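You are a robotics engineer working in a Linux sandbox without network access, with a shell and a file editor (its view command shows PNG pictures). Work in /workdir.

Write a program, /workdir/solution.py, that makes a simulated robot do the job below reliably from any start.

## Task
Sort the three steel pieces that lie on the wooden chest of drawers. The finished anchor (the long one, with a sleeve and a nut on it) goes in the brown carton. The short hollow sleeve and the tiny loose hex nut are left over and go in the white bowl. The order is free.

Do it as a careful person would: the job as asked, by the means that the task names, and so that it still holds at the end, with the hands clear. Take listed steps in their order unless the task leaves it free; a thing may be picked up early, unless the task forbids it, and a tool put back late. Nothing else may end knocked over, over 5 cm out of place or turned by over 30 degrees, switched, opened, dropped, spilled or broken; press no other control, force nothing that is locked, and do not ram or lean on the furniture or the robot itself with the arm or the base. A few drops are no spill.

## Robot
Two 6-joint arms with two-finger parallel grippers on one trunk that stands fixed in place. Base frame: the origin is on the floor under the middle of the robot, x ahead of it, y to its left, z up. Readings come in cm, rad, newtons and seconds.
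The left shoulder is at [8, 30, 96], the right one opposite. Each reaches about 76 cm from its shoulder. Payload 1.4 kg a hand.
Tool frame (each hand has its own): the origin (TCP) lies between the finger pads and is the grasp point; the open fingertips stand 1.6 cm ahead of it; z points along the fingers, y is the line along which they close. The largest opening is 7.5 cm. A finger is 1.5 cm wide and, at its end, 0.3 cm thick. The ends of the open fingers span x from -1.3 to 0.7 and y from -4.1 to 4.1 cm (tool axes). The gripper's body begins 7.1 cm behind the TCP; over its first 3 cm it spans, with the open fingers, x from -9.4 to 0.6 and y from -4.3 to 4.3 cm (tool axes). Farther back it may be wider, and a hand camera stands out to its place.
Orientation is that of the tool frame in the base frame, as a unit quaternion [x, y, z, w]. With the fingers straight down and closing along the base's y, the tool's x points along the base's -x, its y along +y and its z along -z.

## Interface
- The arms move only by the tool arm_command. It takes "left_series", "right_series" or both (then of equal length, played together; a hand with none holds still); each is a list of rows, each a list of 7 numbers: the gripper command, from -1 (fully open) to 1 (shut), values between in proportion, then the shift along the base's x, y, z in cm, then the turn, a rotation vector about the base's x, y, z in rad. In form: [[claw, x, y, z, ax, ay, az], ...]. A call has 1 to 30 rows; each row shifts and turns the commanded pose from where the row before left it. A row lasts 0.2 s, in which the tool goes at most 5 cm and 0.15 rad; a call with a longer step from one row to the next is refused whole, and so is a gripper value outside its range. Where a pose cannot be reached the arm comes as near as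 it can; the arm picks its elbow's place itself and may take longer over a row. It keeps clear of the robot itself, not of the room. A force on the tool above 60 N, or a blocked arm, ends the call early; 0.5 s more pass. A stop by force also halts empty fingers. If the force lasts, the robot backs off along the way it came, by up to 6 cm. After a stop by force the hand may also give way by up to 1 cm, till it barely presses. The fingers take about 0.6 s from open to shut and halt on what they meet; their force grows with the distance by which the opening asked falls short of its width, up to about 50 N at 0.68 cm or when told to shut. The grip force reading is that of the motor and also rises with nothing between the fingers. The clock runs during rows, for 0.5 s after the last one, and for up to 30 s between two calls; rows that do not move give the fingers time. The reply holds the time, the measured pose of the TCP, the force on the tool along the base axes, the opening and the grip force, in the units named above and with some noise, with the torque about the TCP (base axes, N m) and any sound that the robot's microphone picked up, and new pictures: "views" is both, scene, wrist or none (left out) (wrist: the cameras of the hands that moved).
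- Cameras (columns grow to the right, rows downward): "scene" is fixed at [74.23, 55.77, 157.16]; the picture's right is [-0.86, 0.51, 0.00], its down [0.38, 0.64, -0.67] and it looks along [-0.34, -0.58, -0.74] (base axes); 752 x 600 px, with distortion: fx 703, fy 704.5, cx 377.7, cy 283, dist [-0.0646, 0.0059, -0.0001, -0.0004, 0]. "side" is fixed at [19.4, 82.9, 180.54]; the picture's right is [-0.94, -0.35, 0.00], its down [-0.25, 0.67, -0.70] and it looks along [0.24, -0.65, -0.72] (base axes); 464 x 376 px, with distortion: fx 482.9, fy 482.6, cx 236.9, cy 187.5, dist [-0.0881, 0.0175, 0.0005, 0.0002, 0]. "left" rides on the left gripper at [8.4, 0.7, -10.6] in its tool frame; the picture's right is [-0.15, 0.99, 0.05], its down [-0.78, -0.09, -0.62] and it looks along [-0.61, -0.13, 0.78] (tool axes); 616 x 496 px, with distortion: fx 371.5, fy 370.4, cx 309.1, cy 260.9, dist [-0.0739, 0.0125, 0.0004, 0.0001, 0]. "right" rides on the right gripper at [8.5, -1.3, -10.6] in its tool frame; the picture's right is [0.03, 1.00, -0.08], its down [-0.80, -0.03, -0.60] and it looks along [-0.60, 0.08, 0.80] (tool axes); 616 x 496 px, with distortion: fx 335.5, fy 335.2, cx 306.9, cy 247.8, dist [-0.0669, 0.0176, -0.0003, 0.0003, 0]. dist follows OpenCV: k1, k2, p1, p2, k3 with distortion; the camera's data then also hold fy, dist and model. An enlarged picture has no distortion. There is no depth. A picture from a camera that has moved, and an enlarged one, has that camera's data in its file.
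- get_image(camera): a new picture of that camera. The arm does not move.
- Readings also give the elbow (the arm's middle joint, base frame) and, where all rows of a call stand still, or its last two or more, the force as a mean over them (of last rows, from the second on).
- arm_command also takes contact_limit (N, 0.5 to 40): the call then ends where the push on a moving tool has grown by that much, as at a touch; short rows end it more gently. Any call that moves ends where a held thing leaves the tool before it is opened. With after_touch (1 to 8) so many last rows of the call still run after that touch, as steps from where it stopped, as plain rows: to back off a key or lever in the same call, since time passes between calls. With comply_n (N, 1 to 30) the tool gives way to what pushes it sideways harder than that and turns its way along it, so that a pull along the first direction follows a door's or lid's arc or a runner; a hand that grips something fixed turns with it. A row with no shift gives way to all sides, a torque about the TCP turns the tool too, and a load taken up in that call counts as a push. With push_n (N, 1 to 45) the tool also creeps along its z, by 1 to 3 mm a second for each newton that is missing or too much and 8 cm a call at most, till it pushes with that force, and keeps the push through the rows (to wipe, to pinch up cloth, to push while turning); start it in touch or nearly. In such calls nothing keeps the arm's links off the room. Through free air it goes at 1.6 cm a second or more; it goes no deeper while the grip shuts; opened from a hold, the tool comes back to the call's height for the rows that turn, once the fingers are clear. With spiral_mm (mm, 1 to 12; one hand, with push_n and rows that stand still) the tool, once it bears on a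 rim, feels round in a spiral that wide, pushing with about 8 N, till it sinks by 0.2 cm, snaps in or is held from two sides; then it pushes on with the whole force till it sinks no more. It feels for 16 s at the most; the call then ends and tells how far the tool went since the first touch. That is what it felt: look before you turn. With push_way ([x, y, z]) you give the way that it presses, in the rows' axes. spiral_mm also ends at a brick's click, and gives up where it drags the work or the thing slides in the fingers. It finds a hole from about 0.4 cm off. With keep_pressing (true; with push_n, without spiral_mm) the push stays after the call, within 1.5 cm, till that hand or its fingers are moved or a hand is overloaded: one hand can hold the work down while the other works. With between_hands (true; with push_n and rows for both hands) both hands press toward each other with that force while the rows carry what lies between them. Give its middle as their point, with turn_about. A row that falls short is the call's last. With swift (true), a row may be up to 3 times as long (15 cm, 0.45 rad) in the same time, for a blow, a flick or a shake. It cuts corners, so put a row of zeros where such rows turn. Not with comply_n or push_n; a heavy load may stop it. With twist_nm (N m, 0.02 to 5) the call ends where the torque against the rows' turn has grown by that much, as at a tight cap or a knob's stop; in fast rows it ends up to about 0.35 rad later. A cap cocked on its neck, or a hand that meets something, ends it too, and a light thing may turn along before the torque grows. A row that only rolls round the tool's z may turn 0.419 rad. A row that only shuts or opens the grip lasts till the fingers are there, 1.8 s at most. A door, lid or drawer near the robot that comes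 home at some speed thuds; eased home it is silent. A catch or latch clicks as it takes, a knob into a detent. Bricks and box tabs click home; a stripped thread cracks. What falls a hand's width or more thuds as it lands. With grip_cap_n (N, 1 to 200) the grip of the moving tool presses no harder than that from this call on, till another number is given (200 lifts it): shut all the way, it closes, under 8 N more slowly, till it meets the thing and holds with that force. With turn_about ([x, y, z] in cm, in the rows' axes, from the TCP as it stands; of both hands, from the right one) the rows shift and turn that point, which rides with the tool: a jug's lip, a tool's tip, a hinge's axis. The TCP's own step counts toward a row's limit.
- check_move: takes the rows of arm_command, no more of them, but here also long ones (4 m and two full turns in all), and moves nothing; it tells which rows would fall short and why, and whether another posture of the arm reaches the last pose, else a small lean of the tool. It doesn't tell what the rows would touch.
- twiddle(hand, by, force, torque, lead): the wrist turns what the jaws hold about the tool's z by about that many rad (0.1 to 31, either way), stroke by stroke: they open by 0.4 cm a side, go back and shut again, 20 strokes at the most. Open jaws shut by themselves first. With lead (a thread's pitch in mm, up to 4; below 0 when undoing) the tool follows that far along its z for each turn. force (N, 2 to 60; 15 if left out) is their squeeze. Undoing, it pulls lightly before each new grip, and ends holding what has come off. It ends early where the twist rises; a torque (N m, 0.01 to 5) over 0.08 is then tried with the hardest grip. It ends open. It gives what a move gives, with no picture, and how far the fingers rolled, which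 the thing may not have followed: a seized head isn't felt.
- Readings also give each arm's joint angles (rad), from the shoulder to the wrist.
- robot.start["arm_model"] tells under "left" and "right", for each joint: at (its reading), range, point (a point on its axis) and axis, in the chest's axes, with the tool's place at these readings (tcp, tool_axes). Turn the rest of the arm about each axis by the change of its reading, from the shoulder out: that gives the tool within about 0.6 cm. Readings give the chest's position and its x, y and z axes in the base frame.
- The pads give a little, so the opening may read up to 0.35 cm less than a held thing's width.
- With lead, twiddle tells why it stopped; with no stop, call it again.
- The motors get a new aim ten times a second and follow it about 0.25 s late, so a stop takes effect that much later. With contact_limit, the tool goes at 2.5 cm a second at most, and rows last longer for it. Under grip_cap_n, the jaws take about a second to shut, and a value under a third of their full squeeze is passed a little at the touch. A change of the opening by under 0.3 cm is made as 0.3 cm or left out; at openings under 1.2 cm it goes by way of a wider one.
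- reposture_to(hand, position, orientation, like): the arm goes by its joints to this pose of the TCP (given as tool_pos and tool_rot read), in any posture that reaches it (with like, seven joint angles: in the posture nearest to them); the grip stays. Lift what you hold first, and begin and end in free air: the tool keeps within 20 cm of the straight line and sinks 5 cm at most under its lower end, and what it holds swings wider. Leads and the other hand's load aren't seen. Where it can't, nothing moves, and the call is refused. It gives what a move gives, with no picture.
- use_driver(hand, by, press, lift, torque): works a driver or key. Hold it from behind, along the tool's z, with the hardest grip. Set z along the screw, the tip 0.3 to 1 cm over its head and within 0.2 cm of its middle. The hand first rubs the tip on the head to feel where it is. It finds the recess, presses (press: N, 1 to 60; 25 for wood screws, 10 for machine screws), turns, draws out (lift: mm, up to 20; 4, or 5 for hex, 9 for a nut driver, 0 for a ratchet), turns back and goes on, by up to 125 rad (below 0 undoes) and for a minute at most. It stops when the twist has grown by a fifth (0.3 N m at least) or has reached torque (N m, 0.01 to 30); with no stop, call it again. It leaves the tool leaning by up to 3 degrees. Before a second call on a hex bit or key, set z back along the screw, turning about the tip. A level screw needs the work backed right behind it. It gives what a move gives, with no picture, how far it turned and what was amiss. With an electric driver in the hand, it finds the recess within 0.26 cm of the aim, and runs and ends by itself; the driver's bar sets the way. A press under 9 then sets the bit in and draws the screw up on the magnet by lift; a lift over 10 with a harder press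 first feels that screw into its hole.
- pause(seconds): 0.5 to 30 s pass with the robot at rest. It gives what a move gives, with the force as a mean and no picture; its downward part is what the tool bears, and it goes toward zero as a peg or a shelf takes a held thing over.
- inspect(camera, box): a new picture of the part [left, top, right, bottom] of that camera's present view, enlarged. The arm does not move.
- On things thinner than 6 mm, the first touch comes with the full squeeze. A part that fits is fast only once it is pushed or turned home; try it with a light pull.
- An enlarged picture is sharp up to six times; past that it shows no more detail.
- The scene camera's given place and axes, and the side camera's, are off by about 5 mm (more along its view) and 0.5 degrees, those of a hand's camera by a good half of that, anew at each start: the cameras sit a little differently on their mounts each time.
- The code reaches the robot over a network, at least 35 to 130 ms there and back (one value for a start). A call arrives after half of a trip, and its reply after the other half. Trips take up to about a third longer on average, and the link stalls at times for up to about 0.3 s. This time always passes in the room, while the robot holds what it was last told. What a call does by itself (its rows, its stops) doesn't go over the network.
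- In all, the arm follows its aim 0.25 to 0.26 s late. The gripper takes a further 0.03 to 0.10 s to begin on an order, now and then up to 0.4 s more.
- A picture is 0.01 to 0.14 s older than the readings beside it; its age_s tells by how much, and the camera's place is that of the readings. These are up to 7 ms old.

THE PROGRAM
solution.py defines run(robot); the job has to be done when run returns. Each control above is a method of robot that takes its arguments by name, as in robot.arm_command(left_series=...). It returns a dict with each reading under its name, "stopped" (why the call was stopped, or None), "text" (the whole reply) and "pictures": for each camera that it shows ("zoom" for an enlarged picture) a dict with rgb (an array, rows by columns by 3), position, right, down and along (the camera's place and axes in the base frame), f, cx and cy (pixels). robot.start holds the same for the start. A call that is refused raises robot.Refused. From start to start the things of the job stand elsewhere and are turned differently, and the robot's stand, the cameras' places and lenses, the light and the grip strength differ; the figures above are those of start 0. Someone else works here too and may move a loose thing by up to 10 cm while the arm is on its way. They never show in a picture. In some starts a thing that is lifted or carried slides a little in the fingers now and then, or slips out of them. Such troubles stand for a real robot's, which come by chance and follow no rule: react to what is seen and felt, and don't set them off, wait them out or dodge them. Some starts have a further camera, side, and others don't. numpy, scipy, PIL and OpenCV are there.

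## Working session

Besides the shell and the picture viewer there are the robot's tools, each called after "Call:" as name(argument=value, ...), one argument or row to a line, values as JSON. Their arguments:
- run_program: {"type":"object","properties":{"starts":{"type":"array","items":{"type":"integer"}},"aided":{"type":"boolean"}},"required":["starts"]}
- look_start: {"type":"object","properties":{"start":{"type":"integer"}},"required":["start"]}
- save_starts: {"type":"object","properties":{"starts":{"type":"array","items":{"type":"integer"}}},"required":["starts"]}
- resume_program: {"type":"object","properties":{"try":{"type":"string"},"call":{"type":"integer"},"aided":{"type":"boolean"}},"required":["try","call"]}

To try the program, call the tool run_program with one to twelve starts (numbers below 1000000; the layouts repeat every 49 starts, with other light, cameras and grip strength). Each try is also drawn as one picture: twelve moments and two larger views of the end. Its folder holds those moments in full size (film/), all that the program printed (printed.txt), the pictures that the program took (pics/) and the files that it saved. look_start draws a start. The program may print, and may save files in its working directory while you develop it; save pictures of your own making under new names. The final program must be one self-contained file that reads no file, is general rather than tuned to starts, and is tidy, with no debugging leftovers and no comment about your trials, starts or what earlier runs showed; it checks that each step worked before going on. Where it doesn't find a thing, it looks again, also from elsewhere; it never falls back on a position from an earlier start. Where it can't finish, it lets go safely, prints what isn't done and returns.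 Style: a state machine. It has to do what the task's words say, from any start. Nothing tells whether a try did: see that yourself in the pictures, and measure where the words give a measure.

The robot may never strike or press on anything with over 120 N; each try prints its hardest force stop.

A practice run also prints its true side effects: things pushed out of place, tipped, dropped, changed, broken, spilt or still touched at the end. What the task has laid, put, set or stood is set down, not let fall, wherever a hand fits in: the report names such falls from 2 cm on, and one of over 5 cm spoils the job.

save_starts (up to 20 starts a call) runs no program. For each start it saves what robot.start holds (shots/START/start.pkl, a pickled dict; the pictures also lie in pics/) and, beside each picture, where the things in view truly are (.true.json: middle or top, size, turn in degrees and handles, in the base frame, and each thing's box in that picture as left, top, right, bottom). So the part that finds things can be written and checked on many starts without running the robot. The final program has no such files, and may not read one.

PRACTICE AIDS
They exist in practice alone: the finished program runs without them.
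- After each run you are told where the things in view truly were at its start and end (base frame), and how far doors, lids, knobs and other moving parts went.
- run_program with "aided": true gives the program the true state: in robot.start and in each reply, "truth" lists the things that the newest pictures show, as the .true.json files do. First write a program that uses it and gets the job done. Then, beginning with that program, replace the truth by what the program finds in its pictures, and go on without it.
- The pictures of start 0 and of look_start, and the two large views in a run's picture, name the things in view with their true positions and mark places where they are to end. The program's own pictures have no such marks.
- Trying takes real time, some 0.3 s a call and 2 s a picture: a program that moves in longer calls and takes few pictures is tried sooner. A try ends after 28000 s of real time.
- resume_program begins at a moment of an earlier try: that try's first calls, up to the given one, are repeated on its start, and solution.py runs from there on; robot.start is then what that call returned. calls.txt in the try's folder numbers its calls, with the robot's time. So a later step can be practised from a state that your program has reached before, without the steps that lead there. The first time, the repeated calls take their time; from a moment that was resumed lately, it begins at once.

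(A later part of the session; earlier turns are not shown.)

```bash
cd /workdir/dev && cat src/00_head.py src/10_view.py src/20_things.py; cat build.sh; cat sub.py
```

```text
"""Sorts three steel pieces: the anchor into the carton, the sleeve and the nut into the bowl.

The scene camera gives a chart of the wood grain on top of the chest. Pictures from the hands are
matched to that chart, which tells where each hand truly is. The containers, the obstacles and the
pieces are fitted as simple solids, the grasps and set-downs are planned against those, and a state
machine (class Job) carries the steps out and checks each of them.

Lengths are in cm and angles in rad, in the base frame unless a name or comment says otherwise.
"""
import copy
from collections import Counter, namedtuple
from contextlib import suppress
from enum import Enum, auto
from functools import cached_property

import cv2
import numpy as np
from scipy.optimize import least_squares
from scipy.spatial.transform import Rotation

UP = np.array([0.0, 0.0, 1.0])
USUAL_HEIGHT = 86.0  # the sizes of things are given for a chest of this height and scale with it


class Trouble(Exception):
    """A step did not work out."""


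# ---------------------------------------------------------------------------------------------
# Geometry and image helpers
# ---------------------------------------------------------------------------------------------

def spin(axis, angle):
    """Rotation matrices about the coordinate axis 0, 1 or 2."""
    angle = np.asarray(angle, float)
    i, j = (axis + 1) % 3, (axis + 2) % 3
    matrix = np.zeros(angle.shape + (3, 3))
    matrix[..., axis, axis] = 1
    matrix[..., i, i] = matrix[..., j, j] = np.cos(angle)
    matrix[..., j, i] = np.sin(angle)
    matrix[..., i, j] = -np.sin(angle)
    return matrix


def turn_between(first, second):
    """Rotation vectors that take the orientations `first` to `second`."""
    return Rotation.from_matrix(second @ np.swapaxes(first, -1, -2)).as_rotvec()


def carried(points, pos, rot):
    """Points of a body (n by 3) for each of the body's poses."""
    return pos[..., None, :] + points @ np.swapaxes(rot, -1, -2)


def at_height(xy, z):
    xy = np.asarray(xy, float)
    return np.concatenate([xy, np.broadcast_to(z, xy.shape[:-1])[..., None]], -1)


def circle(count):
    angle = np.arange(count) * 2 * np.pi / count
    return np.stack([np.cos(angle), np.sin(angle)], -1)


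def extent(outline):
    """How far a flat outline reaches in each of 16 directions."""
    return (outline @ circle(16).T).max(-2)


def length(vectors):
    return np.sqrt(np.einsum("...i,...i", vectors, vectors))


def box_distance(points, half_sides):
    """Signed distance from a box round the origin."""
    over = abs(points) - half_sides
    return length(over.clip(0)) + np.minimum(over.max(-1), 0)


def closeness(gaps, margin):
    """0 if all gaps keep the margin, 1 if the least is nil, and more for an overlap."""
    return (1 - gaps.min(-1) / margin).clip(0) ** 2


def blur(image, sigma):
    return cv2.GaussianBlur(np.asarray(image, np.float32), (0, 0), sigma)


def disc(radius):
    return cv2.getStructuringElement(cv2.MORPH_ELLIPSE, (2 * radius + 1,) * 2)


def sample(image, pixels):
    """The image at a two-dimensional array of pixel positions; zero outside it."""
    where = np.clip(pixels, -9, 9999).astype(np.float32)
    return cv2.remap(np.asarray(image, np.float32), where, None, cv2.INTER_LINEAR)


def minimise(cost, seeds, spread, bounds, rounds, brood):
    """Random search that breeds from the best candidates with a shrinking spread."""
    random = np.random.default_rng(0)
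    pool, costs = seeds, cost(seeds)
    for shrink in np.geomspace(1, 0.06, rounds):
        best = np.argsort(costs)[:int(8 + 20 * shrink)]
        parent, ahead, behind = pool[random.choice(best, (3, brood))]
        scatter = shrink * spread * random.standard_normal(parent.shape)
        share = random.random((brood, 1)) ** 2
        young = np.clip(parent + share * scatter + 0.7 * (1 - share) * (ahead - behind), *bounds)
        pool, costs = np.concatenate([pool[best], young]), np.r_[costs[best], cost(young)]
    return pool[costs.argmin()], costs.min()


# ---------------------------------------------------------------------------------------------
# Pictures, and where they were taken from
# ---------------------------------------------------------------------------------------------

class View:
    """A picture with its camera model and colour classes. `cast` is the warmth of grey things."""

    def __init__(self, picture, cast=None):
        self.pos = np.array(picture["position"], float)
        axes = np.array([picture[name] for name in ("right", "down", "along")])
        self.rot = Rotation.from_matrix(axes.T).as_matrix()
        self.focal = np.array([picture["f"], picture.get("fy", picture["f"])], np.float32)
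        self.centre = np.array([picture["cx"], picture["cy"]], np.float32)
        self.dist = np.array(picture.get("dist", np.zeros(5)), np.float32)
        self.log = np.log(blur(picture["rgb"], 0.7) + 2)
        self.light = self.log.mean(-1)
        red, green, blue = cv2.split(blur(self.log, 0.8))
        warmth, tint = red - blue, green - (red + blue) / 2
        # Colours count from that of the wood, which is the commonest warm one.
        self.cast = np.percentile(warmth, 15) if cast is None else cast
        counts, tones = np.histogram(warmth, 16, (self.cast + 0.22, self.cast + 0.7))
        tone = tones[1 + np.argmax(counts[1:] * (counts[1:] > counts[:-1]))] + 0.015
        typical = abs(warmth - tone) <= abs(warmth - tone).min() + 0.04
        self.warmth, tint = warmth - np.float32(tone), tint - np.median(tint[typical])
        self.light -= np.median(self.light[typical])
        self.yellow = (self.warmth > 0.25) & (tint > 0.15)
        self.brown = (self.warmth > -0.2) & (tint < 0.12)
        self.grey = (self.warmth < -0.2) & (tint < 0.12)
        self.wood = cv2.erode((self.brown & (self.warmth < 0.25)).astype(np.uint8), disc(2))

    def moved(self, pos, rot):
        other = copy.copy(self)
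        other.pos, other.rot = pos, rot
        return other

    def bulge(self, flat):
        square = np.minimum(flat[..., :1] ** 2 + flat[..., 1:] ** 2, 2.5)
        return 1 + square * (self.dist[0] + square * self.dist[1])

    def project(self, points):
        own = (points - self.pos.astype(points.dtype)) @ self.rot.astype(points.dtype)
        flat = own[..., :2] / np.maximum(own[..., 2:], 0.01)
        return self.centre + self.focal * flat * self.bulge(flat)

    def meet(self, pixels, z):
        """Where the rays through the pixels meet the level plane at height z."""
        flat = seen = (np.asarray(pixels) - self.centre) / self.focal
        for _ in range(5):
            flat = seen / self.bulge(flat)
        ray = at_height(flat, 1.0) @ self.rot.T
        return self.pos + ray * (z - self.pos[2]) / np.minimum(ray[..., 2:], -1e-3)

    @cached_property
    def edges(self):
        """Edge strength (0 to 1) times the cosine and sine of twice the gradient's direction."""
        across, down = (cv2.Sobel(self.log, -1, *order, scale=0.125) for order in ((1, 0), (0, 1)))
        xx, yy, xy = (across ** 2).mean(-1), (down ** 2).mean(-1), (across * down).mean(-1)
        return blur(np.dstack([xx - yy, 2 * xy]) / (xx + yy + 0.045 ** 2)[..., None], 1.0)

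    @cached_property
    def pale(self):
        return self.grey & (self.light > -0.35)

    @cached_property
    def card(self):
        """Cardboard has the hue of the wood, but sharp edges and a shaded inside."""
        inner = cv2.erode(self.brown.astype(np.uint8), disc(4))
        creased = np.clip(5 * blur(length(self.edges) * inner, 9) - 0.3, 0, 1)
        shaded = np.clip(-2 * self.light - 0.2, 0, 1)
        return self.brown * (creased + shaded) / 2

    @cached_property
    def yellow_extent(self):
        mask = cv2.erode(self.yellow.astype(np.uint8), disc(2))
        patches, _ = cv2.findContours(mask, cv2.RETR_EXTERNAL, cv2.CHAIN_APPROX_SIMPLE)
        return extent(max(patches, key=cv2.contourArea)[:, 0]) + 1 if patches else -np.inf

    @cached_property
    def outlines(self):
        """Outlines of the patches that are greyer than the wood or card all round them."""
        chill = blur(self.warmth * self.wood, 10) / (blur(self.wood, 10) + 1e-3) - self.warmth
        _, labels, boxes, _ = cv2.connectedComponentsWithStats((chill > 0.17).astype(np.uint8))
        outlines = []
        for label in np.flatnonzero((boxes[:, 4] > 20) & (boxes[:, 4] < 8000)):
            patch = labels == label
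            if chill[patch].max() > 0.3 and patch[1:-1, 1:-1].sum() == boxes[label, 4]:
                outlines.append(cv2.convexHull(cv2.findNonZero(patch.astype(np.uint8)))[:, 0])
        return outlines


class FixedCamera:
    """A camera in the room, whose enlarged pictures are used."""

    def __init__(self, robot, name):
        self.robot, self.name = robot, name
        self.whole = View(robot.start["pictures"][name])
        self.pos, self.turn = self.whole.pos, np.eye(3)

    def picture(self, area):
        """An enlarged picture of the area (ranges of x and y) of the top."""
        corners = [(x, y, USUAL_HEIGHT) for x in area[0] for y in area[1]]
        last = np.array(self.whole.light.shape[::-1]) - 1
        pixels = self.whole.project(np.array(corners))
        box = np.r_[pixels.min(0).clip(0, last - 60), pixels.max(0).clip(60, last)]
        reply = self.robot.inspect(camera=self.name, box=box.astype(int).tolist())
        view = View(reply["pictures"]["zoom"], self.whole.cast)
        return view.moved(self.pos, self.turn @ view.rot)

    def calibrate(self, view, chart):
        """Corrects the camera's pose by the chart, and returns the view corrected likewise."""
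        fitted = chart.register(view) or view
        self.pos, self.turn = fitted.pos, fitted.rot @ view.rot.T @ self.turn
        return fitted


class Chart:
    """The wood grain on the top of the chest, seen from above."""

    CORNER, SIZE = np.array([28.0, -62.0]), np.array([66.0, 112.0])
    HALF_PATCH = np.array([1.8, 3.0])

    def __init__(self, views, height, cell=0.125):
        self.height, self.cell = height, cell
        shape = (self.SIZE / cell).astype(int)
        xy = self.CORNER + cell * np.moveaxis(np.indices(shape), 0, -1)
        self.points = np.ascontiguousarray(at_height(xy, height), np.float32)
        self.grain, self.known = np.zeros(shape, np.float32), np.zeros(shape, bool)
        self.inward, self.front = np.array([1.0, 0.0]), self.CORNER[0]
        for view in views:
            self.add(view)

    def depth(self, points):
        """How far the points lie behind the front edge."""
        return points[..., :2] @ self.inward - self.front

    def covers(self, points, span=3.0):
        """Whether the points lie over the top, with charted wood within the span."""
        near = cv2.blur(self.known[::4, ::4].astype(np.float32), (int(span / self.cell / 2),) * 2)
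        cells = (np.reshape(points, (1, -1, 3))[..., 1::-1] - self.CORNER[::-1]) / (4 * self.cell)
        return (self.depth(points) > -0.5) & (sample(near, cells)[0] > 0.1)

    def flatten(self, view):
        """The grain that a view shows, on the chart's grid, and the mask of where it does."""
        pixels = view.project(self.points)
        sharp_range = np.sqrt(0.5 * view.focal[0] * max(view.pos[2] - self.height, 0))
        known = (sample(view.wood, pixels) > 0.99) & (self.depth(self.points) > 0)
        known &= length(self.points - view.pos.astype(np.float32)) < sharp_range
        light = sample(view.light, pixels) * known
        fine, coarse = (blur(light, size / self.cell) / (blur(known, size / self.cell) + 1e-6)
                        for size in (0.12, 0.55))
        return np.clip(fine - coarse, -0.04, 0.04) * known, known

    def add(self, view):
        grain, known = self.flatten(view)
        self.grain = np.where(self.known, self.grain, grain)
        self.known |= known

    def find_front(self, views):
        """The front edge runs along the grain; before it, views and chart no longer agree."""
        agreement = np.zeros_like(self.grain)
        for grain, known in map(self.flatten, views):
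            gain = grain * self.grain - 0.15 * (grain ** 2 + self.grain ** 2)
            agreement += np.sign(blur(gain, 2)) * (known & self.known)
        dx, dy = (slope[agreement > 0] for slope in np.gradient(self.grain))
        angle = np.angle(np.exp(2j * np.arctan2(dy, dx)).sum()) / 2
        self.inward, self.front = np.array([np.cos(angle), np.sin(angle)]), 0.0
        strips = (self.depth(self.points) / self.cell).clip(0).astype(int)
        votes = np.bincount(strips.ravel(), agreement.ravel()) - 60
        self.front = votes.cumsum().argmin() * self.cell
        self.known &= self.depth(self.points) > 0
        self.grain *= self.known

    def matches(self, view, reach):
        """Patches of the view found again within `reach`: from, to, and a weight matrix each."""
        grain, known = self.flatten(view)
        half = np.round(self.HALF_PATCH / self.cell).astype(int)
        size, step, pad = 2 * half + 1, np.round(0.8 * half).astype(int), int(reach / self.cell)
        cover = cv2.blur(known.astype(np.float32), tuple(size[::-1]))
        cover = cover[half[0]:-half[0]:step[0], half[1]:-half[1]:step[1]]
        chart, found = np.pad(self.grain, pad), []
        for i, j in np.argwhere(cover > 0.65) * step:
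            score = cv2.matchTemplate(chart[i:i + size[0] + 2 * pad, j:j + size[1] + 2 * pad],
                                      grain[i:i + size[0], j:j + size[1]], cv2.TM_CCORR_NORMED)
            a, b = np.unravel_index(score.argmax(), score.shape)
            if score[a, b] < 0.45 or not (0 < a < 2 * pad and 0 < b < 2 * pad):
                continue
            peak = score[a - 1:a + 2, b - 1:b + 2].astype(float)
            skew = (peak[0, 2] + peak[2, 0] - peak[0, 0] - peak[2, 2]) / 4
            bend = np.array([[peak[:, 1] @ [-1, 2, -1], skew], [skew, peak[1] @ [-1, 2, -1]]])
            if np.linalg.det(bend) < 1e-9:
                continue
            slope = [(peak[2, 1] - peak[0, 1]) / 2, (peak[1, 2] - peak[1, 0]) / 2]
            shift = np.array([a, b]) - pad + np.linalg.solve(bend, slope).clip(-2, 2)
            here = self.points[i + half[0], j + half[1], :2]
            weight = 4 * np.linalg.cholesky(bend / (1.05 - peak[1, 1])).T / self.cell
            found.append((here, here + self.cell * shift, weight))
        return found

    def align(self, view, reach):
        """The view with its camera moved to fit the chart, and how many patches then agree."""
        found = self.matches(view, reach)
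        if len(found) < 10:
            return view, 0
        here, there, weight = map(np.array, zip(*found))
        squeeze = np.array([1, 0.5])  # a match is less sharp along the grain
        _, good = cv2.findHomography(here * squeeze, there * squeeze, cv2.RANSAC, 0.2 + reach / 30)
        if good is None or good.sum() < 10:
            return view, 0
        here, there, weight = (column[good.ravel() > 0] for column in (here, there, weight))
        rays = at_height(here, self.height) - view.pos

        def misfit(change):
            pos, ray = view.pos + change[3:], Rotation.from_rotvec(change[:3]).apply(rays)
            hit = pos[:2] + ray[:, :2] * (self.height - pos[2]) / np.minimum(ray[:, 2:], -1e-3)
            miss = weight @ (hit - there)[..., None]
            return np.r_[miss.ravel(), change[:3] / (0.02 * reach), change[3:] / (0.6 * reach)]

        fit = least_squares(misfit, np.zeros(6), loss="soft_l1", x_scale=[0.03] * 3 + [1] * 3)
        rot = Rotation.from_rotvec(fit.x[:3]).as_matrix() @ view.rot
        agreeing = length(fit.fun[:-6].reshape(-1, 2)) < 2.5
        return view.moved(view.pos + fit.x[3:], rot), agreeing.sum()

    def register(self, view):
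        """The view with its true camera pose, or None if the grain doesn't settle it."""
        trials = [(view, (1.2, 0.6)), (view, (4.0, 1.2)), (view, (12.0, 4.0, 1.2))]
        trials += [(view.moved(view.pos, spin(axis, angle) @ view.rot), (12.0, 4.0, 1.2))
                   for axis in (2, 1, 0) for angle in (-0.07, 0.07)]
        best, most = None, 0
        for fitted, reaches in trials:
            if most > 30 and fitted is not view:
                break
            for reach in reaches + (0.6,):
                fitted, count = self.align(fitted, reach)
            surplus = count - 25 - 300 * length(turn_between(view.rot, fitted.rot))
            if surplus > most:
                best, most = fitted, surplus
        return best


def find_height(tiles, views):
    """Height of the top: that at which the hands' views fit the scene camera's."""
    eye = tiles[0].pos[2]
    charts = [Chart(tiles, USUAL_HEIGHT + change, 0.2) for change in (0, -6, 6)]
    depths = []
    for view in views:
        for chart in charts:
            fitted = chart.register(view)
            if fitted is not None:
                depths.append((eye - chart.height) * (eye - view.pos[2]) / (eye - fitted.pos[2]))
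                break
    if not depths:
        raise Trouble("the top of the chest was not found")
    return eye - np.median(depths)


# ---------------------------------------------------------------------------------------------
# The containers and obstacles
# ---------------------------------------------------------------------------------------------

class Solid:
    """A thing on the top that is found by fitting its edges and colour in several views.

    Its state is x, y, yaw, scale and a stretch of its length and of its height. The model consists
    of `lines` (point, direction, and the side from which it shows) and of `skin` points. The hand
    tries to keep MARGIN away from it.
    """

    YAWS = (0.0,) * 3
    STRETCH = 0.0
    MARGIN = 1.0

    def __init__(self, name, colour, size):
        self.name, self.colour, self.nominal = name, colour, np.array(size)
        self.state, self.floor = None, None
        self.lines, self.skin = (np.array(part, np.float32) for part in self.model())

    @property
    def pos(self):
        return at_height(self.state[:2], self.floor)

    @property
    def size(self):
        """Half the length, half the width, and the height."""
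        return self.sizes(self.state)

    def sizes(self, states):
        stretch = np.stack([states[..., 4], 0 * states[..., 4], states[..., 5]], -1)
        return self.nominal * self.floor / USUAL_HEIGHT * states[..., 3:4] * (1 + stretch)

    def local(self, points):
        return (points - self.pos) @ spin(2, self.state[2])

    def scores(self, states, views):
        """How well each state fits, summed over the views."""
        shape = (spin(2, states[:, 2]) * self.sizes(states)[:, None]).astype(np.float32)
        pos = at_height(states[:, :2], self.floor).astype(np.float32)
        points = carried(self.lines[:, 0], pos, shape)
        ahead = carried(self.lines[:, 0] + 0.05 * self.lines[:, 1], pos, shape)
        facing = carried(self.lines[:, 2], 0 * pos, shape)
        total = np.zeros(len(states))
        for view in views:
            pixels = view.project(points)
            u, v = np.moveaxis(view.project(ahead) - pixels, -1, 0)
            cos, sin = np.moveaxis(sample(view.edges, pixels), -1, 0)
            along = (cos * (v * v - u * u) - sin * 2 * u * v) / (u * u + v * v + 1e-9)
            shown = np.einsum("...i,...i", facing, view.pos.astype(np.float32) - points) > 0
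            edges = (along * shown).sum(1) / shown.sum(1).clip(1)
            total += (edges + 0.1) * self.likeness(view, pos, shape)
        return total

    def likeness(self, view, pos, shape):
        """How well the colour agrees, from 0 to 1."""
        skin = view.project(carried(self.skin, pos, shape))
        return np.sqrt(sample(getattr(view, self.colour), skin).mean(1))

    def may_stand(self, spots, chart):
        return chart.depth(spots) > 2

    def likely_spots(self, views, spots):
        core = spots[:, None] + (self.skin[::3] * self.nominal * [0.5, 0.5, 1]).astype(np.float32)
        votes = sum(sample(getattr(v, self.colour), v.project(core)).mean(1) for v in views)
        return spots[np.argsort(-votes)[:4000 // len(self.YAWS)], :2]

    def fit(self, views, seeds, spread):
        limit = np.array([np.inf, np.inf, np.inf, 0.12, self.STRETCH, self.STRETCH])
        middle = np.array([0, 0, 0, 1, 0, 0])
        state, cost = minimise(lambda states: -self.scores(states, views), np.array(seeds),
                               np.array(spread), (middle - limit, middle + limit), 8, 300)
        return state, -cost

    def find(self, views, spots):
        """Looks for the thing round the given spots on the top."""
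        self.floor = float(spots[0, 2])
        seeds = [[*spot, yaw, (0.94, 1.0, 1.06)[(i + j) % 3], 0, 0]
                 for i, spot in enumerate(self.likely_spots(views, spots))
                 for j, yaw in enumerate(self.YAWS)]
        state, score = self.fit(views, seeds, [0.8, 0.8, 0.1, 0.06, 0.06, 0.06])
        state, score = self.fit(views, [state], [0.3, 0.3, 0.04, 0.03, 0.04, 0.04])
        if score > 0.7:
            self.state = state

    def follow(self, views, spots):
        """Takes up a new place nearby if the thing fits clearly better there."""
        near = spots[length(spots - self.pos) < 14]
        seeds = [[*spot, self.state[2] + yaw, *self.state[3:]]
                 for spot in self.likely_spots(views, near) for yaw in set(self.YAWS)]
        state, score = self.fit(views, seeds + [self.state], [0.6, 0.6, 0.08, 0, 0, 0])
        if score > max(0.5, 1.25 * self.scores(self.state[None], views)[0] + 0.1):
            self.state = state


class Box(Solid):
    """An open box."""

    YAWS = np.arange(15) * np.pi / 15
    WALL = 0.5

    def model(self):
        lines, skin = [], []
        for out in at_height(circle(4), 0):
            along = np.cross(UP, out)
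            inner = 1 - self.WALL / abs(out @ self.nominal)
            for part in np.linspace(-0.75, 0.75, 5):
                foot = out + part * along
                lines += [(foot, along, out), (foot + UP, along, UP),
                          (inner * out + part * along + UP, along, UP)]
                skin += [0.85 * foot + z * UP for z in (0.3, 0.9)]
            lines += [(out + end * along + z * UP, UP, out)
                      for end in (-0.92, 0.92) for z in (0.3, 0.7)]
        return lines, skin

    def inside(self, points):
        """How far the points lie within the walls, seen from above."""
        return -box_distance(self.local(points)[..., :2], self.size[:2] - self.WALL)

    def holds(self, piece):
        return self.inside(piece.centre) > 0

    def bottom(self, points):
        """Height of the inner surface below the points."""
        return np.full(points.shape[:-1], self.floor + 0.3)

    def distance(self, points):
        section = np.stack([self.inside(points) + self.WALL / 2, points[..., 2] - self.floor], -1)
        return box_distance(section, [self.WALL / 2, self.size[2]])


class Bin(Box):
    """A box of no fixed proportions, which the hand keeps out of altogether."""

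    STRETCH = 0.15
    MARGIN = 2.0
    CORNERS = np.array([(x, y, z) for x in (-1, 1) for y in (-1, 1) for z in (0, 1)], np.float32)

    def likeness(self, view, pos, shape):
        """The outline also has to take in all that is yellow."""
        outside = view.yellow_extent - extent(view.project(carried(self.CORNERS, pos, shape)))
        outside *= length(pos - view.pos)[:, None] / view.focal[0]
        return super().likeness(view, pos, shape) * np.exp(-0.6 * outside.clip(0, 3).mean(1))

    def distance(self, points):
        return box_distance(self.local(points), self.size + UP)


class Bowl(Solid):
    """Part of a sphere's shell, with a flat bottom."""

    MARGIN = 1.2
    CENTRE = 1.09  # height of the sphere's centre over that of the rim

    def model(self):
        rim = at_height(circle(40), 0)
        return ([(out + UP, np.cross(UP, out), UP) for out in rim],
                [0.94 * np.sin(angle) * out + self.CENTRE * (1 - np.cos(angle)) * UP
                 for angle in (0.6, 0.9, 1.2, 1.45) for out in rim[::4]])

    def inside(self, points):
        return self.size[0] - length(points[..., :2] - self.state[:2])

    def holds(self, piece):
        return self.inside(piece.centre) > 0.6 * self.size[0]

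    def bottom(self, points):
        out = (1 - self.inside(points) / self.size[0]).clip(0.42, 1)
        return self.floor + self.CENTRE * self.size[2] * (1 - np.sqrt(1 - out ** 2))

    def distance(self, points):
        radius, centre = self.size[0], self.floor + self.CENTRE * self.size[2]
        out, down = radius - self.inside(points), centre - points[..., 2]
        angle = np.arctan2(out, down).clip(0.85, 1.46)
        return np.hypot(out - radius * np.sin(angle), down - radius * np.cos(angle)) - 0.2


class Lamp(Solid):
    """The desk lamp, found by its round foot at the back right. Its shade hangs out forward."""

    MARGIN = 3.0
    SHADE = (((-20.7, 7.5, 35.0), 7.8), ((-16.0, 5.8, 40.0), 6.0))  # spheres, in the chest's axes

    def model(self):
        rim = at_height(circle(32), 0)
        return ([(out, np.cross(UP, out), out) for out in rim]
                + [(out + UP, np.cross(UP, out), -out) for out in rim],
                [r * out + UP for r in (0.5, 0.9) for out in rim[::2]])

    def may_stand(self, spots, chart):
        depth = chart.depth(spots) * USUAL_HEIGHT / chart.height
        return (spots[:, 1] < -18) & (depth > 31) & (depth < 41)

    def inside(self, points):
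        return self.size[0] - length(points[..., :2] - self.state[:2])

    def distance(self, points):
        own, scale = self.local(points), self.floor / USUAL_HEIGHT
        foot = np.maximum(-self.inside(points), own[..., 2] - self.size[2])
        shade = [scale * (length(own / scale - centre) - radius) for centre, radius in self.SHADE]
        return np.min([foot] + shade, 0)


#!/bin/bash
# build.sh [final|dev|noside]
cd /workdir/dev
cat src/*.py > ../solution.py
if [ "$1" != final ]; then cat rec.py >> ../solution.py; echo "SAVE=True; SLIP=${2:-0}" >> ../solution.py
  if [ "$1" = noside ]; then echo "DROP=('side',)" >> ../solution.py; else echo "DROP=()" >> ../solution.py; fi; fi
python -c "exec(open('/workdir/solution.py').read())" && wc -l ../solution.py
def sub(f,a,b):
    f=f if '/' in f else '/workdir/dev/src/'+f
    s=open(f).read()
    if '…' in a:
        p,q=a.split('…'); assert s.count(p)==1,(s.count(p),p); i=s.index(p); j=s.index(q,i+len(p)) if q else len(s)
        s=s[:i]+b+s[j:]
    else:
        assert s.count(a)==1,(s.count(a),a); s=s.replace(a,b)
    open(f,'w').write(s)
```

```bash
cd /workdir/dev && cat src/25_pieces.py src/30_arm.py
```

```text
# ---------------------------------------------------------------------------------------------
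# The steel pieces, and the room as a whole
# ---------------------------------------------------------------------------------------------

Blob = namedtuple("Blob", "view outline weight")
Form = namedtuple("Form", "name half_length radius upright likelihood")
FORMS = (Form("anchor", 3.0, 0.62, False, 1.0),
         Form("sleeve", 2.08, 0.57, False, 1.0), Form("sleeve", 2.08, 0.57, True, 0.6),
         Form("nut", 0.3, 0.68, True, 1.0), Form("nut", 0.3, 0.68, False, 0.93))


class Piece:
    """A steel piece on the top, as a cylinder. Its state is x, y, yaw and scale."""

    MARGIN = 0.8

    def __init__(self, form, floor, blob):
        self.form, self.floor, self.blobs, self.support = form, floor, [], 0.0
        rims = np.concatenate([at_height(form.radius * circle(16), end * form.half_length)
                               for end in (-1, 1)])
        self.rims = rims if form.upright else rims[:, ::-1]
        self.rest = self.rims[:, 2].max()
        shadow = blob.view.meet(blob.outline, floor + self.rest)[:, :2]
        middle, sides, angle = cv2.minAreaRect(shadow.astype(np.float32))
        yaw = np.radians(angle + 90 * (sides[0] < sides[1]))
        self.state = np.array([*middle, yaw, floor / USUAL_HEIGHT])

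    @property
    def centre(self):
        return at_height(self.state[:2], self.floor + self.rest * self.state[3])

    @property
    def axis(self):
        return UP if self.form.upright else spin(2, np.arctan(np.tan(self.state[2])))[:, 0]

    @property
    def size(self):
        """Half the length, and the radius."""
        return self.state[3] * np.array([self.form.half_length, self.form.radius])

    def distance(self, points):
        along = (points - self.centre) @ self.axis
        across = length(points - self.centre - along[..., None] * self.axis)
        return box_distance(np.stack([along, across], -1), self.size)

    def misfit(self, state, blob):
        """How far the outline overshoots the blob in each direction, in standard errors."""
        pos = at_height(state[:2], self.floor + self.rest * state[3])
        outline = blob.view.project(carried(self.rims * state[3], pos, spin(2, state[2])))
        over = extent(outline) - extent(blob.outline)
        return over / (1 + 0.07 * blob.view.focal[0] / length(pos - blob.view.pos))

    def mismatch(self, blob):
        return np.mean(self.misfit(self.state, blob) ** 2)

    def fit(self, blobs_by_view):
        """Fits the piece to the best blob of each view that has one like it."""
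        nearest = (min(blobs, key=self.mismatch) for blobs in blobs_by_view if blobs)
        self.blobs = [blob for blob in nearest if self.mismatch(blob) < 20]

        def misfits(state):
            odd_size = 30 * (state[3] - self.floor / USUAL_HEIGHT)
            return np.hstack([odd_size] + [b.weight * self.misfit(state, b) for b in self.blobs])

        self.state = least_squares(misfits, self.state, ftol=1e-3).x
        belief = self.form.likelihood / (1 + (misfits(self.state)[0] / 4) ** 4)
        self.support = belief * sum(b.weight / (1 + self.mismatch(b)) for b in self.blobs)

    def excludes(self, other):
        return (self.distance(other.centre) < 0.4
                or any(mine is theirs for mine in self.blobs for theirs in other.blobs))


class Room:
    """What is known of the top of the chest and of the things on it."""

    def __init__(self, chart):
        self.chart, self.pieces = chart, {}
        self.carton = Box("carton", "card", [5.78, 4.34, 5.3])
        self.bowl = Bowl("bowl", "pale", [7.42, 7.42, 6.85])
        self.bin = Bin("bin", "yellow", [11.8, 7.4, 12.5])
        self.lamp = Lamp("lamp", "pale", [8.5, 8.5, 1.6])

    @property
    def solids(self):
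        return [s for s in (self.bowl, self.bin, self.carton, self.lamp) if s.state is not None]

    @property
    def loose_solids(self):
        return [solid for solid in self.solids if solid is not self.lamp]

    def free_spots(self, solid):
        """Where on the top the solid could stand."""
        spots = self.chart.points[::8, ::8].reshape(-1, 3)
        spots = spots[self.chart.covers(spots, 12.0) & solid.may_stand(spots, self.chart)]
        for other in self.solids:
            if other is not solid:
                spots = spots[other.inside(spots) < -2]
        return spots

    def find_solids(self, views):
        for solid in (self.bowl, self.bin, self.carton, self.lamp):
            if solid.state is None:
                solid.find(views, self.free_spots(solid))
        if self.lamp.state is not None:
            self.lamp.state[2] = np.arcsin(self.chart.inward[1])

    def follow_solids(self, views):
        for solid in self.loose_solids:
            solid.follow(views, self.free_spots(solid))

    def blobs(self, view):
        """The steel-coloured patches on the top; those that may be partly hidden weigh less."""
        found = []
        for outline in view.outlines:
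            rim = view.meet(outline, self.chart.height + 0.5)
            if self.chart.covers(rim.mean(0)):
                rays = (view.pos - rim) / length(view.pos - rim)[:, None]
                sight_lines = rim + np.arange(1, 30, 0.5)[:, None, None] * rays
                hidden = any(solid.distance(sight_lines).min() < 0.3 for solid in self.solids)
                found.append(Blob(view, outline, 0.3 if hidden else 1.0))
        return found

    def sight_pieces(self, views, forms=FORMS):
        """The pieces that the views show at the level of the top, by name."""
        blobs_by_view = [self.blobs(view) for view in views]
        guesses = [Piece(form, self.chart.height, blob)
                   for blobs in blobs_by_view for blob in blobs for form in forms]
        for guess in guesses:
            guess.fit(blobs_by_view)
        accepted = []
        for guess in sorted(guesses, key=lambda guess: -guess.support):
            if guess.support > 0.3 and not any(other.excludes(guess) for other in accepted):
                accepted.append(guess)
        return {piece.form.name: piece for piece in reversed(accepted)}

    def crowding(self, centres, radii, extra, but=None):
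        """The closeness of sets of spheres to the top and to the things on it, summed up."""
        bulk = (radii > 0.9) & (self.chart.depth(centres) > -radii - 2)
        over_top = np.where(bulk, centres[..., 2] - self.chart.height, np.inf)
        return closeness(over_top - radii, 1.5 + extra) + sum(
            closeness(thing.distance(centres) - radii, thing.MARGIN + extra)
            for thing in self.solids + list(self.pieces.values()) if thing is not but)


# ---------------------------------------------------------------------------------------------
# The arms
# ---------------------------------------------------------------------------------------------

FULL_OPENING = 7.5
SQUEEZE = 18  # newtons
TIP = np.array([0.55, 0.0, 1.55])  # tool axes: between those corners of the fingers that lie lowest
ACROSS = np.array([0.0, 1.0, 0.0])
Load = namedtuple("Load", "beads radius")  # a held piece, as a row of spheres in the tool's axes


def attitude(heading, tilt, roll=0.0, lean=0.0):
    """The fingers point down, tilted toward the heading and leaning to its side."""
    return spin(2, heading) @ spin(0, lean) @ spin(1, np.pi - tilt) @ spin(2, roll)


def hand_spheres():
    """Rows of x, y, z (tool axes, shut), radius, and the share of the opening that adds to y."""
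    spheres = [(-4.4, 0, -12, 3, 0), (-4.4, 0, -16.6, 3, 0)]
    spheres += [(x, 0, -12, 1, 0) for x in (1, 3.5, 6)]
    spheres += [(x, 0, -8.2, 1.2, 0) for x in (-0.5, -8.3)]
    for side in (-1, 1):
        spheres += [(x, side * 3.3, -8.2, 1.2, 0) for x in (-0.5, -3.1, -5.7, -8.3)]
        for back in (0, 0.7, 1.5, 2.4, 3.4, 4.5, 5.7, 7):
            radius = 0.18 + 0.135 * back
            spheres.append((0.6 - radius, side * radius, 1.42 - back, radius, side / 2))
            spheres.append((-0.4 - 1.2 * back, side * radius / 2, 1.42 - back,
                            0.1 + radius / 2, side / 2))
    return np.array(spheres)


class Chain:
    """Kinematics of an arm, with joint angles that count from the arm standing straight up."""

    USED = [0, 1, 3, 4, 5, 6]

    def __init__(self, start, hand):
        model, chest = start["arm_model"][hand], np.array(start["chest position"])
        point = np.array(model["point"])[self.USED] + chest
        axis = np.array(model["axis"])[self.USED]
        tcp, rot = np.array(model["tcp"]) + chest, np.array(model["tool_axes"]).T
        self.base = at_height(point[0, :2], point[1, 2])
        self.offset = length(point[1] - self.base)
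        self.links = (length(point[2] - point[1]), length(point[3] - point[2]),
                      length(np.cross(point[4] - point[3], axis[4])))
        wrist = point[5] + axis[5] * ((point[4] - point[5]) @ axis[5])
        self.tool = (tcp - wrist) @ rot
        self.bias = np.zeros(6)
        self.zero, self.at = self.inverse(tcp, rot), np.array(model["at"])[self.USED]
        plane = spin(2, self.zero[0]) @ spin(1, self.zero[1:4].sum())
        own_axes = np.array([UP, plane[:, 1], plane[:, 1], plane[:, 1], plane[:, 0], rot[:, 2]])
        self.sign = np.sign((own_axes * axis).sum(1))
        ends = np.array([self.angles(end) for end in np.transpose(model["range"])])
        self.low, self.high = ends.min(0) + 0.07, ends.max(0) - 0.07
        self.low[2] = 0.2  # the elbow stays bent

    def angles(self, reading):
        return self.zero + self.sign * (np.array(reading)[self.USED] - self.at)

    @staticmethod
    def wrist_angles(turn, rot):
        """The pitch of the last link and the angles of the two joints behind it."""
        own = spin(2, -turn) @ rot
        return (np.arctan2(own[..., 0, 2], own[..., 2, 2]) % (2 * np.pi),
                -np.arcsin(own[..., 1, 2].clip(-1, 1)), np.arctan2(own[..., 1, 0], own[..., 1, 1]))

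    def inverse(self, pos, rot):
        """Joint angles for poses of the TCP. Out of reach, the elbow's angle is negative."""
        wrist = pos - rot @ self.tool - self.base
        turn = np.arctan2(wrist[..., 1], wrist[..., 0])
        pitch, swing, roll = self.wrist_angles(turn, rot)
        upper, fore, last = self.links
        out = length(wrist[..., :2]) - self.offset - last * np.sin(pitch)
        up = wrist[..., 2] - last * np.cos(pitch)
        cosine = (out ** 2 + up ** 2 - upper ** 2 - fore ** 2) / (2 * upper * fore)
        elbow = np.arccos(cosine.clip(-1, 1)) - 2 * (cosine - 1).clip(0, 0.5)
        shoulder = np.arctan2(out, up) - np.angle(upper + fore * np.exp(1j * elbow))
        angles = turn, shoulder, elbow, pitch - shoulder - elbow, swing, roll
        return np.stack(angles, -1) - self.bias

    def frames(self, joints):
        """The joints' places from shoulder to wrist, and the axes of the last link and the tool."""
        joints = joints + self.bias
        turn = spin(2, joints[..., 0])
        places = [self.base + self.offset * turn[..., 0]]
        for index, link in enumerate(self.links):
            axes = turn @ spin(1, joints[..., 1:index + 2].sum(-1))
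            places.append(places[-1] + link * axes[..., 2])
        return places, axes, axes @ spin(0, joints[..., 4]) @ spin(2, joints[..., 5])

    def forward(self, joints):
        places, _, rot = self.frames(joints)
        return places[-1] + rot @ self.tool, rot

    def tip(self, joints):
        pos, rot = self.forward(joints)
        return pos + rot @ TIP

    def strain(self, joints):
        """How far the joints lie outside their comfortable ranges."""
        return np.maximum(self.low - joints, joints - self.high).clip(0).sum(-1)

    def within_reach(self, joints):
        """The nearest posture that the arm can take. If it falls short, it points the right way."""
        low, high = self.low - 0.05, self.high + 0.05
        lack = max(low[2] - joints[2], 0)
        return (joints + lack * np.array([0, -0.5, 1, -0.5, 0, 0])).clip(low, high)

    def adjust(self, joints, pos, rot):
        """Offsets the wrist's joints and shifts the base so that the joints give this pose."""
        pitch, swing, roll = self.wrist_angles(joints[0], rot)
        self.bias = np.r_[0, 0, 0, pitch - joints[1:4].sum(), swing - joints[4], roll - joints[5]]
        self.base = self.base + pos - self.forward(joints)[0]


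class Arm:
    """One arm. `nominal` gives poses as the robot reads them, `chain` as they are on the chart."""

    def __init__(self, robot, hand):
        self.robot, self.hand = robot, hand
        self.nominal, self.chain = Chain(robot.start, hand), Chain(robot.start, hand)
        self.reply, self.opening, self.load = robot.start, FULL_OPENING, None
        self.aim = self.joints
        view = View(robot.start["pictures"][hand])
        rot = Rotation.from_quat(self.reading("tool_rot")).as_matrix()
        self.eye, self.eye_rot = (view.pos - self.reading("tool_pos")) @ rot, rot.T @ view.rot
        self.spheres = np.vstack([hand_spheres(), [*(self.eye - 1.2 * self.eye_rot[:, 2]), 2, 0]])

    def reading(self, name):
        return self.reply[f"{self.hand}_{name}"]

    @property
    def joints(self):
        return self.nominal.angles(self.reading("joint angles"))

    @property
    def tip(self):
        return self.chain.tip(self.joints)

    @property
    def holding(self):
        return self.opening == 0 and 0.15 < self.reading("grip_width") < 2.2

    def hull(self, joints, opening, load=None):
        """Centres and radii of spheres that stand for the arm, the hand and its load."""
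        (_, elbow, bend, wrist), axes, rot = self.chain.frames(joints)
        spheres = self.spheres
        if load is not None:
            spheres = np.vstack([spheres, [(*bead, load.radius, 0) for bead in load.beads]])
        own = spheres[:, :3] + np.multiply.outer(opening, spheres[:, 4:] * ACROSS)
        links = [bend + share * (elbow - bend) for share in (0, 0.3, 0.6)]
        motor = [wrist - ahead * axes[..., 0] for ahead in (3, 7)]
        centres = carried(own + self.chain.tool, wrist, rot), np.stack(links + motor, -2)
        return np.concatenate(centres, -2), np.r_[spheres[:, 3], 4.5, 3.5, 3.5, 3.4, 3.4]

    def station(self, angles):
        """The posture with the given angles, the first of which turns toward the robot's middle."""
        return np.r_[angles, 0, 0] * [-np.sign(self.nominal.base[1]), 1, 1, 1, 1, 1]

    def shifted(self, joints, shift):
        pos, rot = self.chain.forward(joints)
        return self.chain.inverse(pos + shift, rot)

    def is_near(self, goal):
        (here, there), rot = self.chain.forward(np.array([self.joints, goal]))
        return length(there - here) < 2.5 and length(turn_between(*rot)) < 0.2

    def camera_pose(self, joints):
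        pos, rot = self.chain.forward(joints)
        return pos + rot @ self.eye, rot @ self.eye_rot

    def picture(self):
        view = View(self.robot.get_image(camera=self.hand)["pictures"][self.hand])
        return view.moved(*self.camera_pose(self.joints))

    def calibrate(self, view, joints):
        """Takes the camera's pose in the view as the true one for these joint angles."""
        rot = view.rot @ self.eye_rot.T
        self.chain.adjust(joints, view.pos - rot @ self.eye, rot)

    def calibrate_eye(self, views):
        """Corrects the camera's place on the hand by where the open fingertips show."""
        red = np.max([view.log[..., 0] for view in views], 0)  # only the fingers are dark in all
        tips = TIP + np.outer([-1, 1], ACROSS) * (self.reading("grip_width") / 2 + 0.19)
        seen = []
        for pixel in views[0].moved(self.eye, self.eye_rot).project(tips):
            grid = pixel + np.dstack(np.meshgrid(*[np.arange(-28, 28, 0.25)] * 2))
            window = sample(red, grid)
            dark, bright = np.percentile(window[-16:], 10), np.percentile(window[:100], 25)
            _, labels = cv2.connectedComponents((window < (dark + bright) / 2).astype(np.uint8))
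            finger = grid[labels == labels[-1, window[-1].argmin()]]
            top = finger[:, 1].min()
            seen.append([finger[finger[:, 1] < top + 3, 0].mean(), top])
        fit = least_squares(
            lambda eye: (views[0].moved(eye, self.eye_rot).project(tips) - seen).ravel(), self.eye)
        if abs(fit.fun).max() < 2 and length(fit.x - self.eye) < 1.6:
            self.eye = fit.x

    def calibrate_reach(self, gap):
        """Corrects the fingertips' distance from the camera by the gap that a touch belied."""
        ray = self.tip - self.camera_pose(self.joints)[0]
        share = gap * -ray[2] / (ray[2] ** 2 + 9)  # a flat ray tells little
        self.eye = self.eye - share * (TIP - self.eye)
        self.chain.base = self.chain.base + share * ray

    def command(self, steps):
        grip = np.full(len(steps), 1 - 2 * self.opening / FULL_OPENING)
        series = {f"{self.hand}_series": np.c_[grip, steps].tolist()}
        self.reply = self.robot.arm_command(**series, grip_cap_n=SQUEEZE)
        reason = self.reply["stopped"]
        if reason or "out of reach" in self.reply["text"]:
            self.stay()
            raise Trouble(f"the {self.hand} arm ended its move early: {reason or 'out of reach'}")

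    def stay(self):
        """Makes the present pose the commanded one, from which further steps count."""
        self.aim = self.joints
        self.reply = self.robot.reposture_to(
            hand=self.hand, position=self.reading("tool_pos"), orientation=self.reading("tool_rot"),
            like=self.reading("joint angles"))

    def move(self, *goals, pace=2.5):
        """Goes through the postures, by at most `pace` in a row."""
        path = [self.aim]
        for goal in map(self.chain.within_reach, goals):
            pos, rot = self.nominal.forward(np.linspace(path[-1], goal, 11))
            shift, turn = length(np.diff(pos, axis=0)), length(turn_between(rot[:-1], rot[1:]))
            rows = 1 + int(10 * max(shift.max() / pace, turn.max() / 0.1))
            path += list(np.linspace(path[-1], goal, rows + 1)[1:])
        pos, rot = self.nominal.forward(np.array(path))
        steps = np.c_[np.diff(pos, axis=0), turn_between(rot[:-1], rot[1:])]
        for first in range(0, len(steps), 30):
            self.command(steps[first:first + 30])
        self.aim = path[-1]

    def set_opening(self, opening):
        self.opening = opening
        self.command(np.zeros((3, 6)))

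    def settle(self, goal):
        """Makes up for the distance by which the soft joints stay short of the goal."""
        for _ in range(2):
            if length(self.tip - self.chain.tip(goal)) > 0.35:
                self.move(self.aim + 0.8 * (goal - self.joints), pace=0.25)

    def feel(self, origin, goal, step, within):
        """Creeps from one posture to another, till it is there or lags too far behind its aim.

        Over the last stretch, `within`, a light touch is enough to end the move.
        """
        start, way = self.chain.tip(origin), self.chain.tip(goal) - self.chain.tip(origin)
        total, stalled = length(way), False
        for _ in range(int((total + 5) / step)):
            done, aimed = (self.chain.tip(np.array([self.joints, self.aim])) - start) @ way / total
            if done > total - 0.2:
                return True
            blocked = aimed - done > (0.9 if stalled and done > total - within else 2.0)
            if blocked or length(self.tip - start - way * done / total) > 3:
                break
            stray = self.joints - origin - (goal - origin) * done / total
            advance = (goal - origin) * min(step, total - done) / total
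            self.move(self.aim + advance - (0.2 if stalled else 0.7) * stray, pace=0.2)
            stalled = (self.tip - start) @ way / total - done < 0.25 * step
        return False
```

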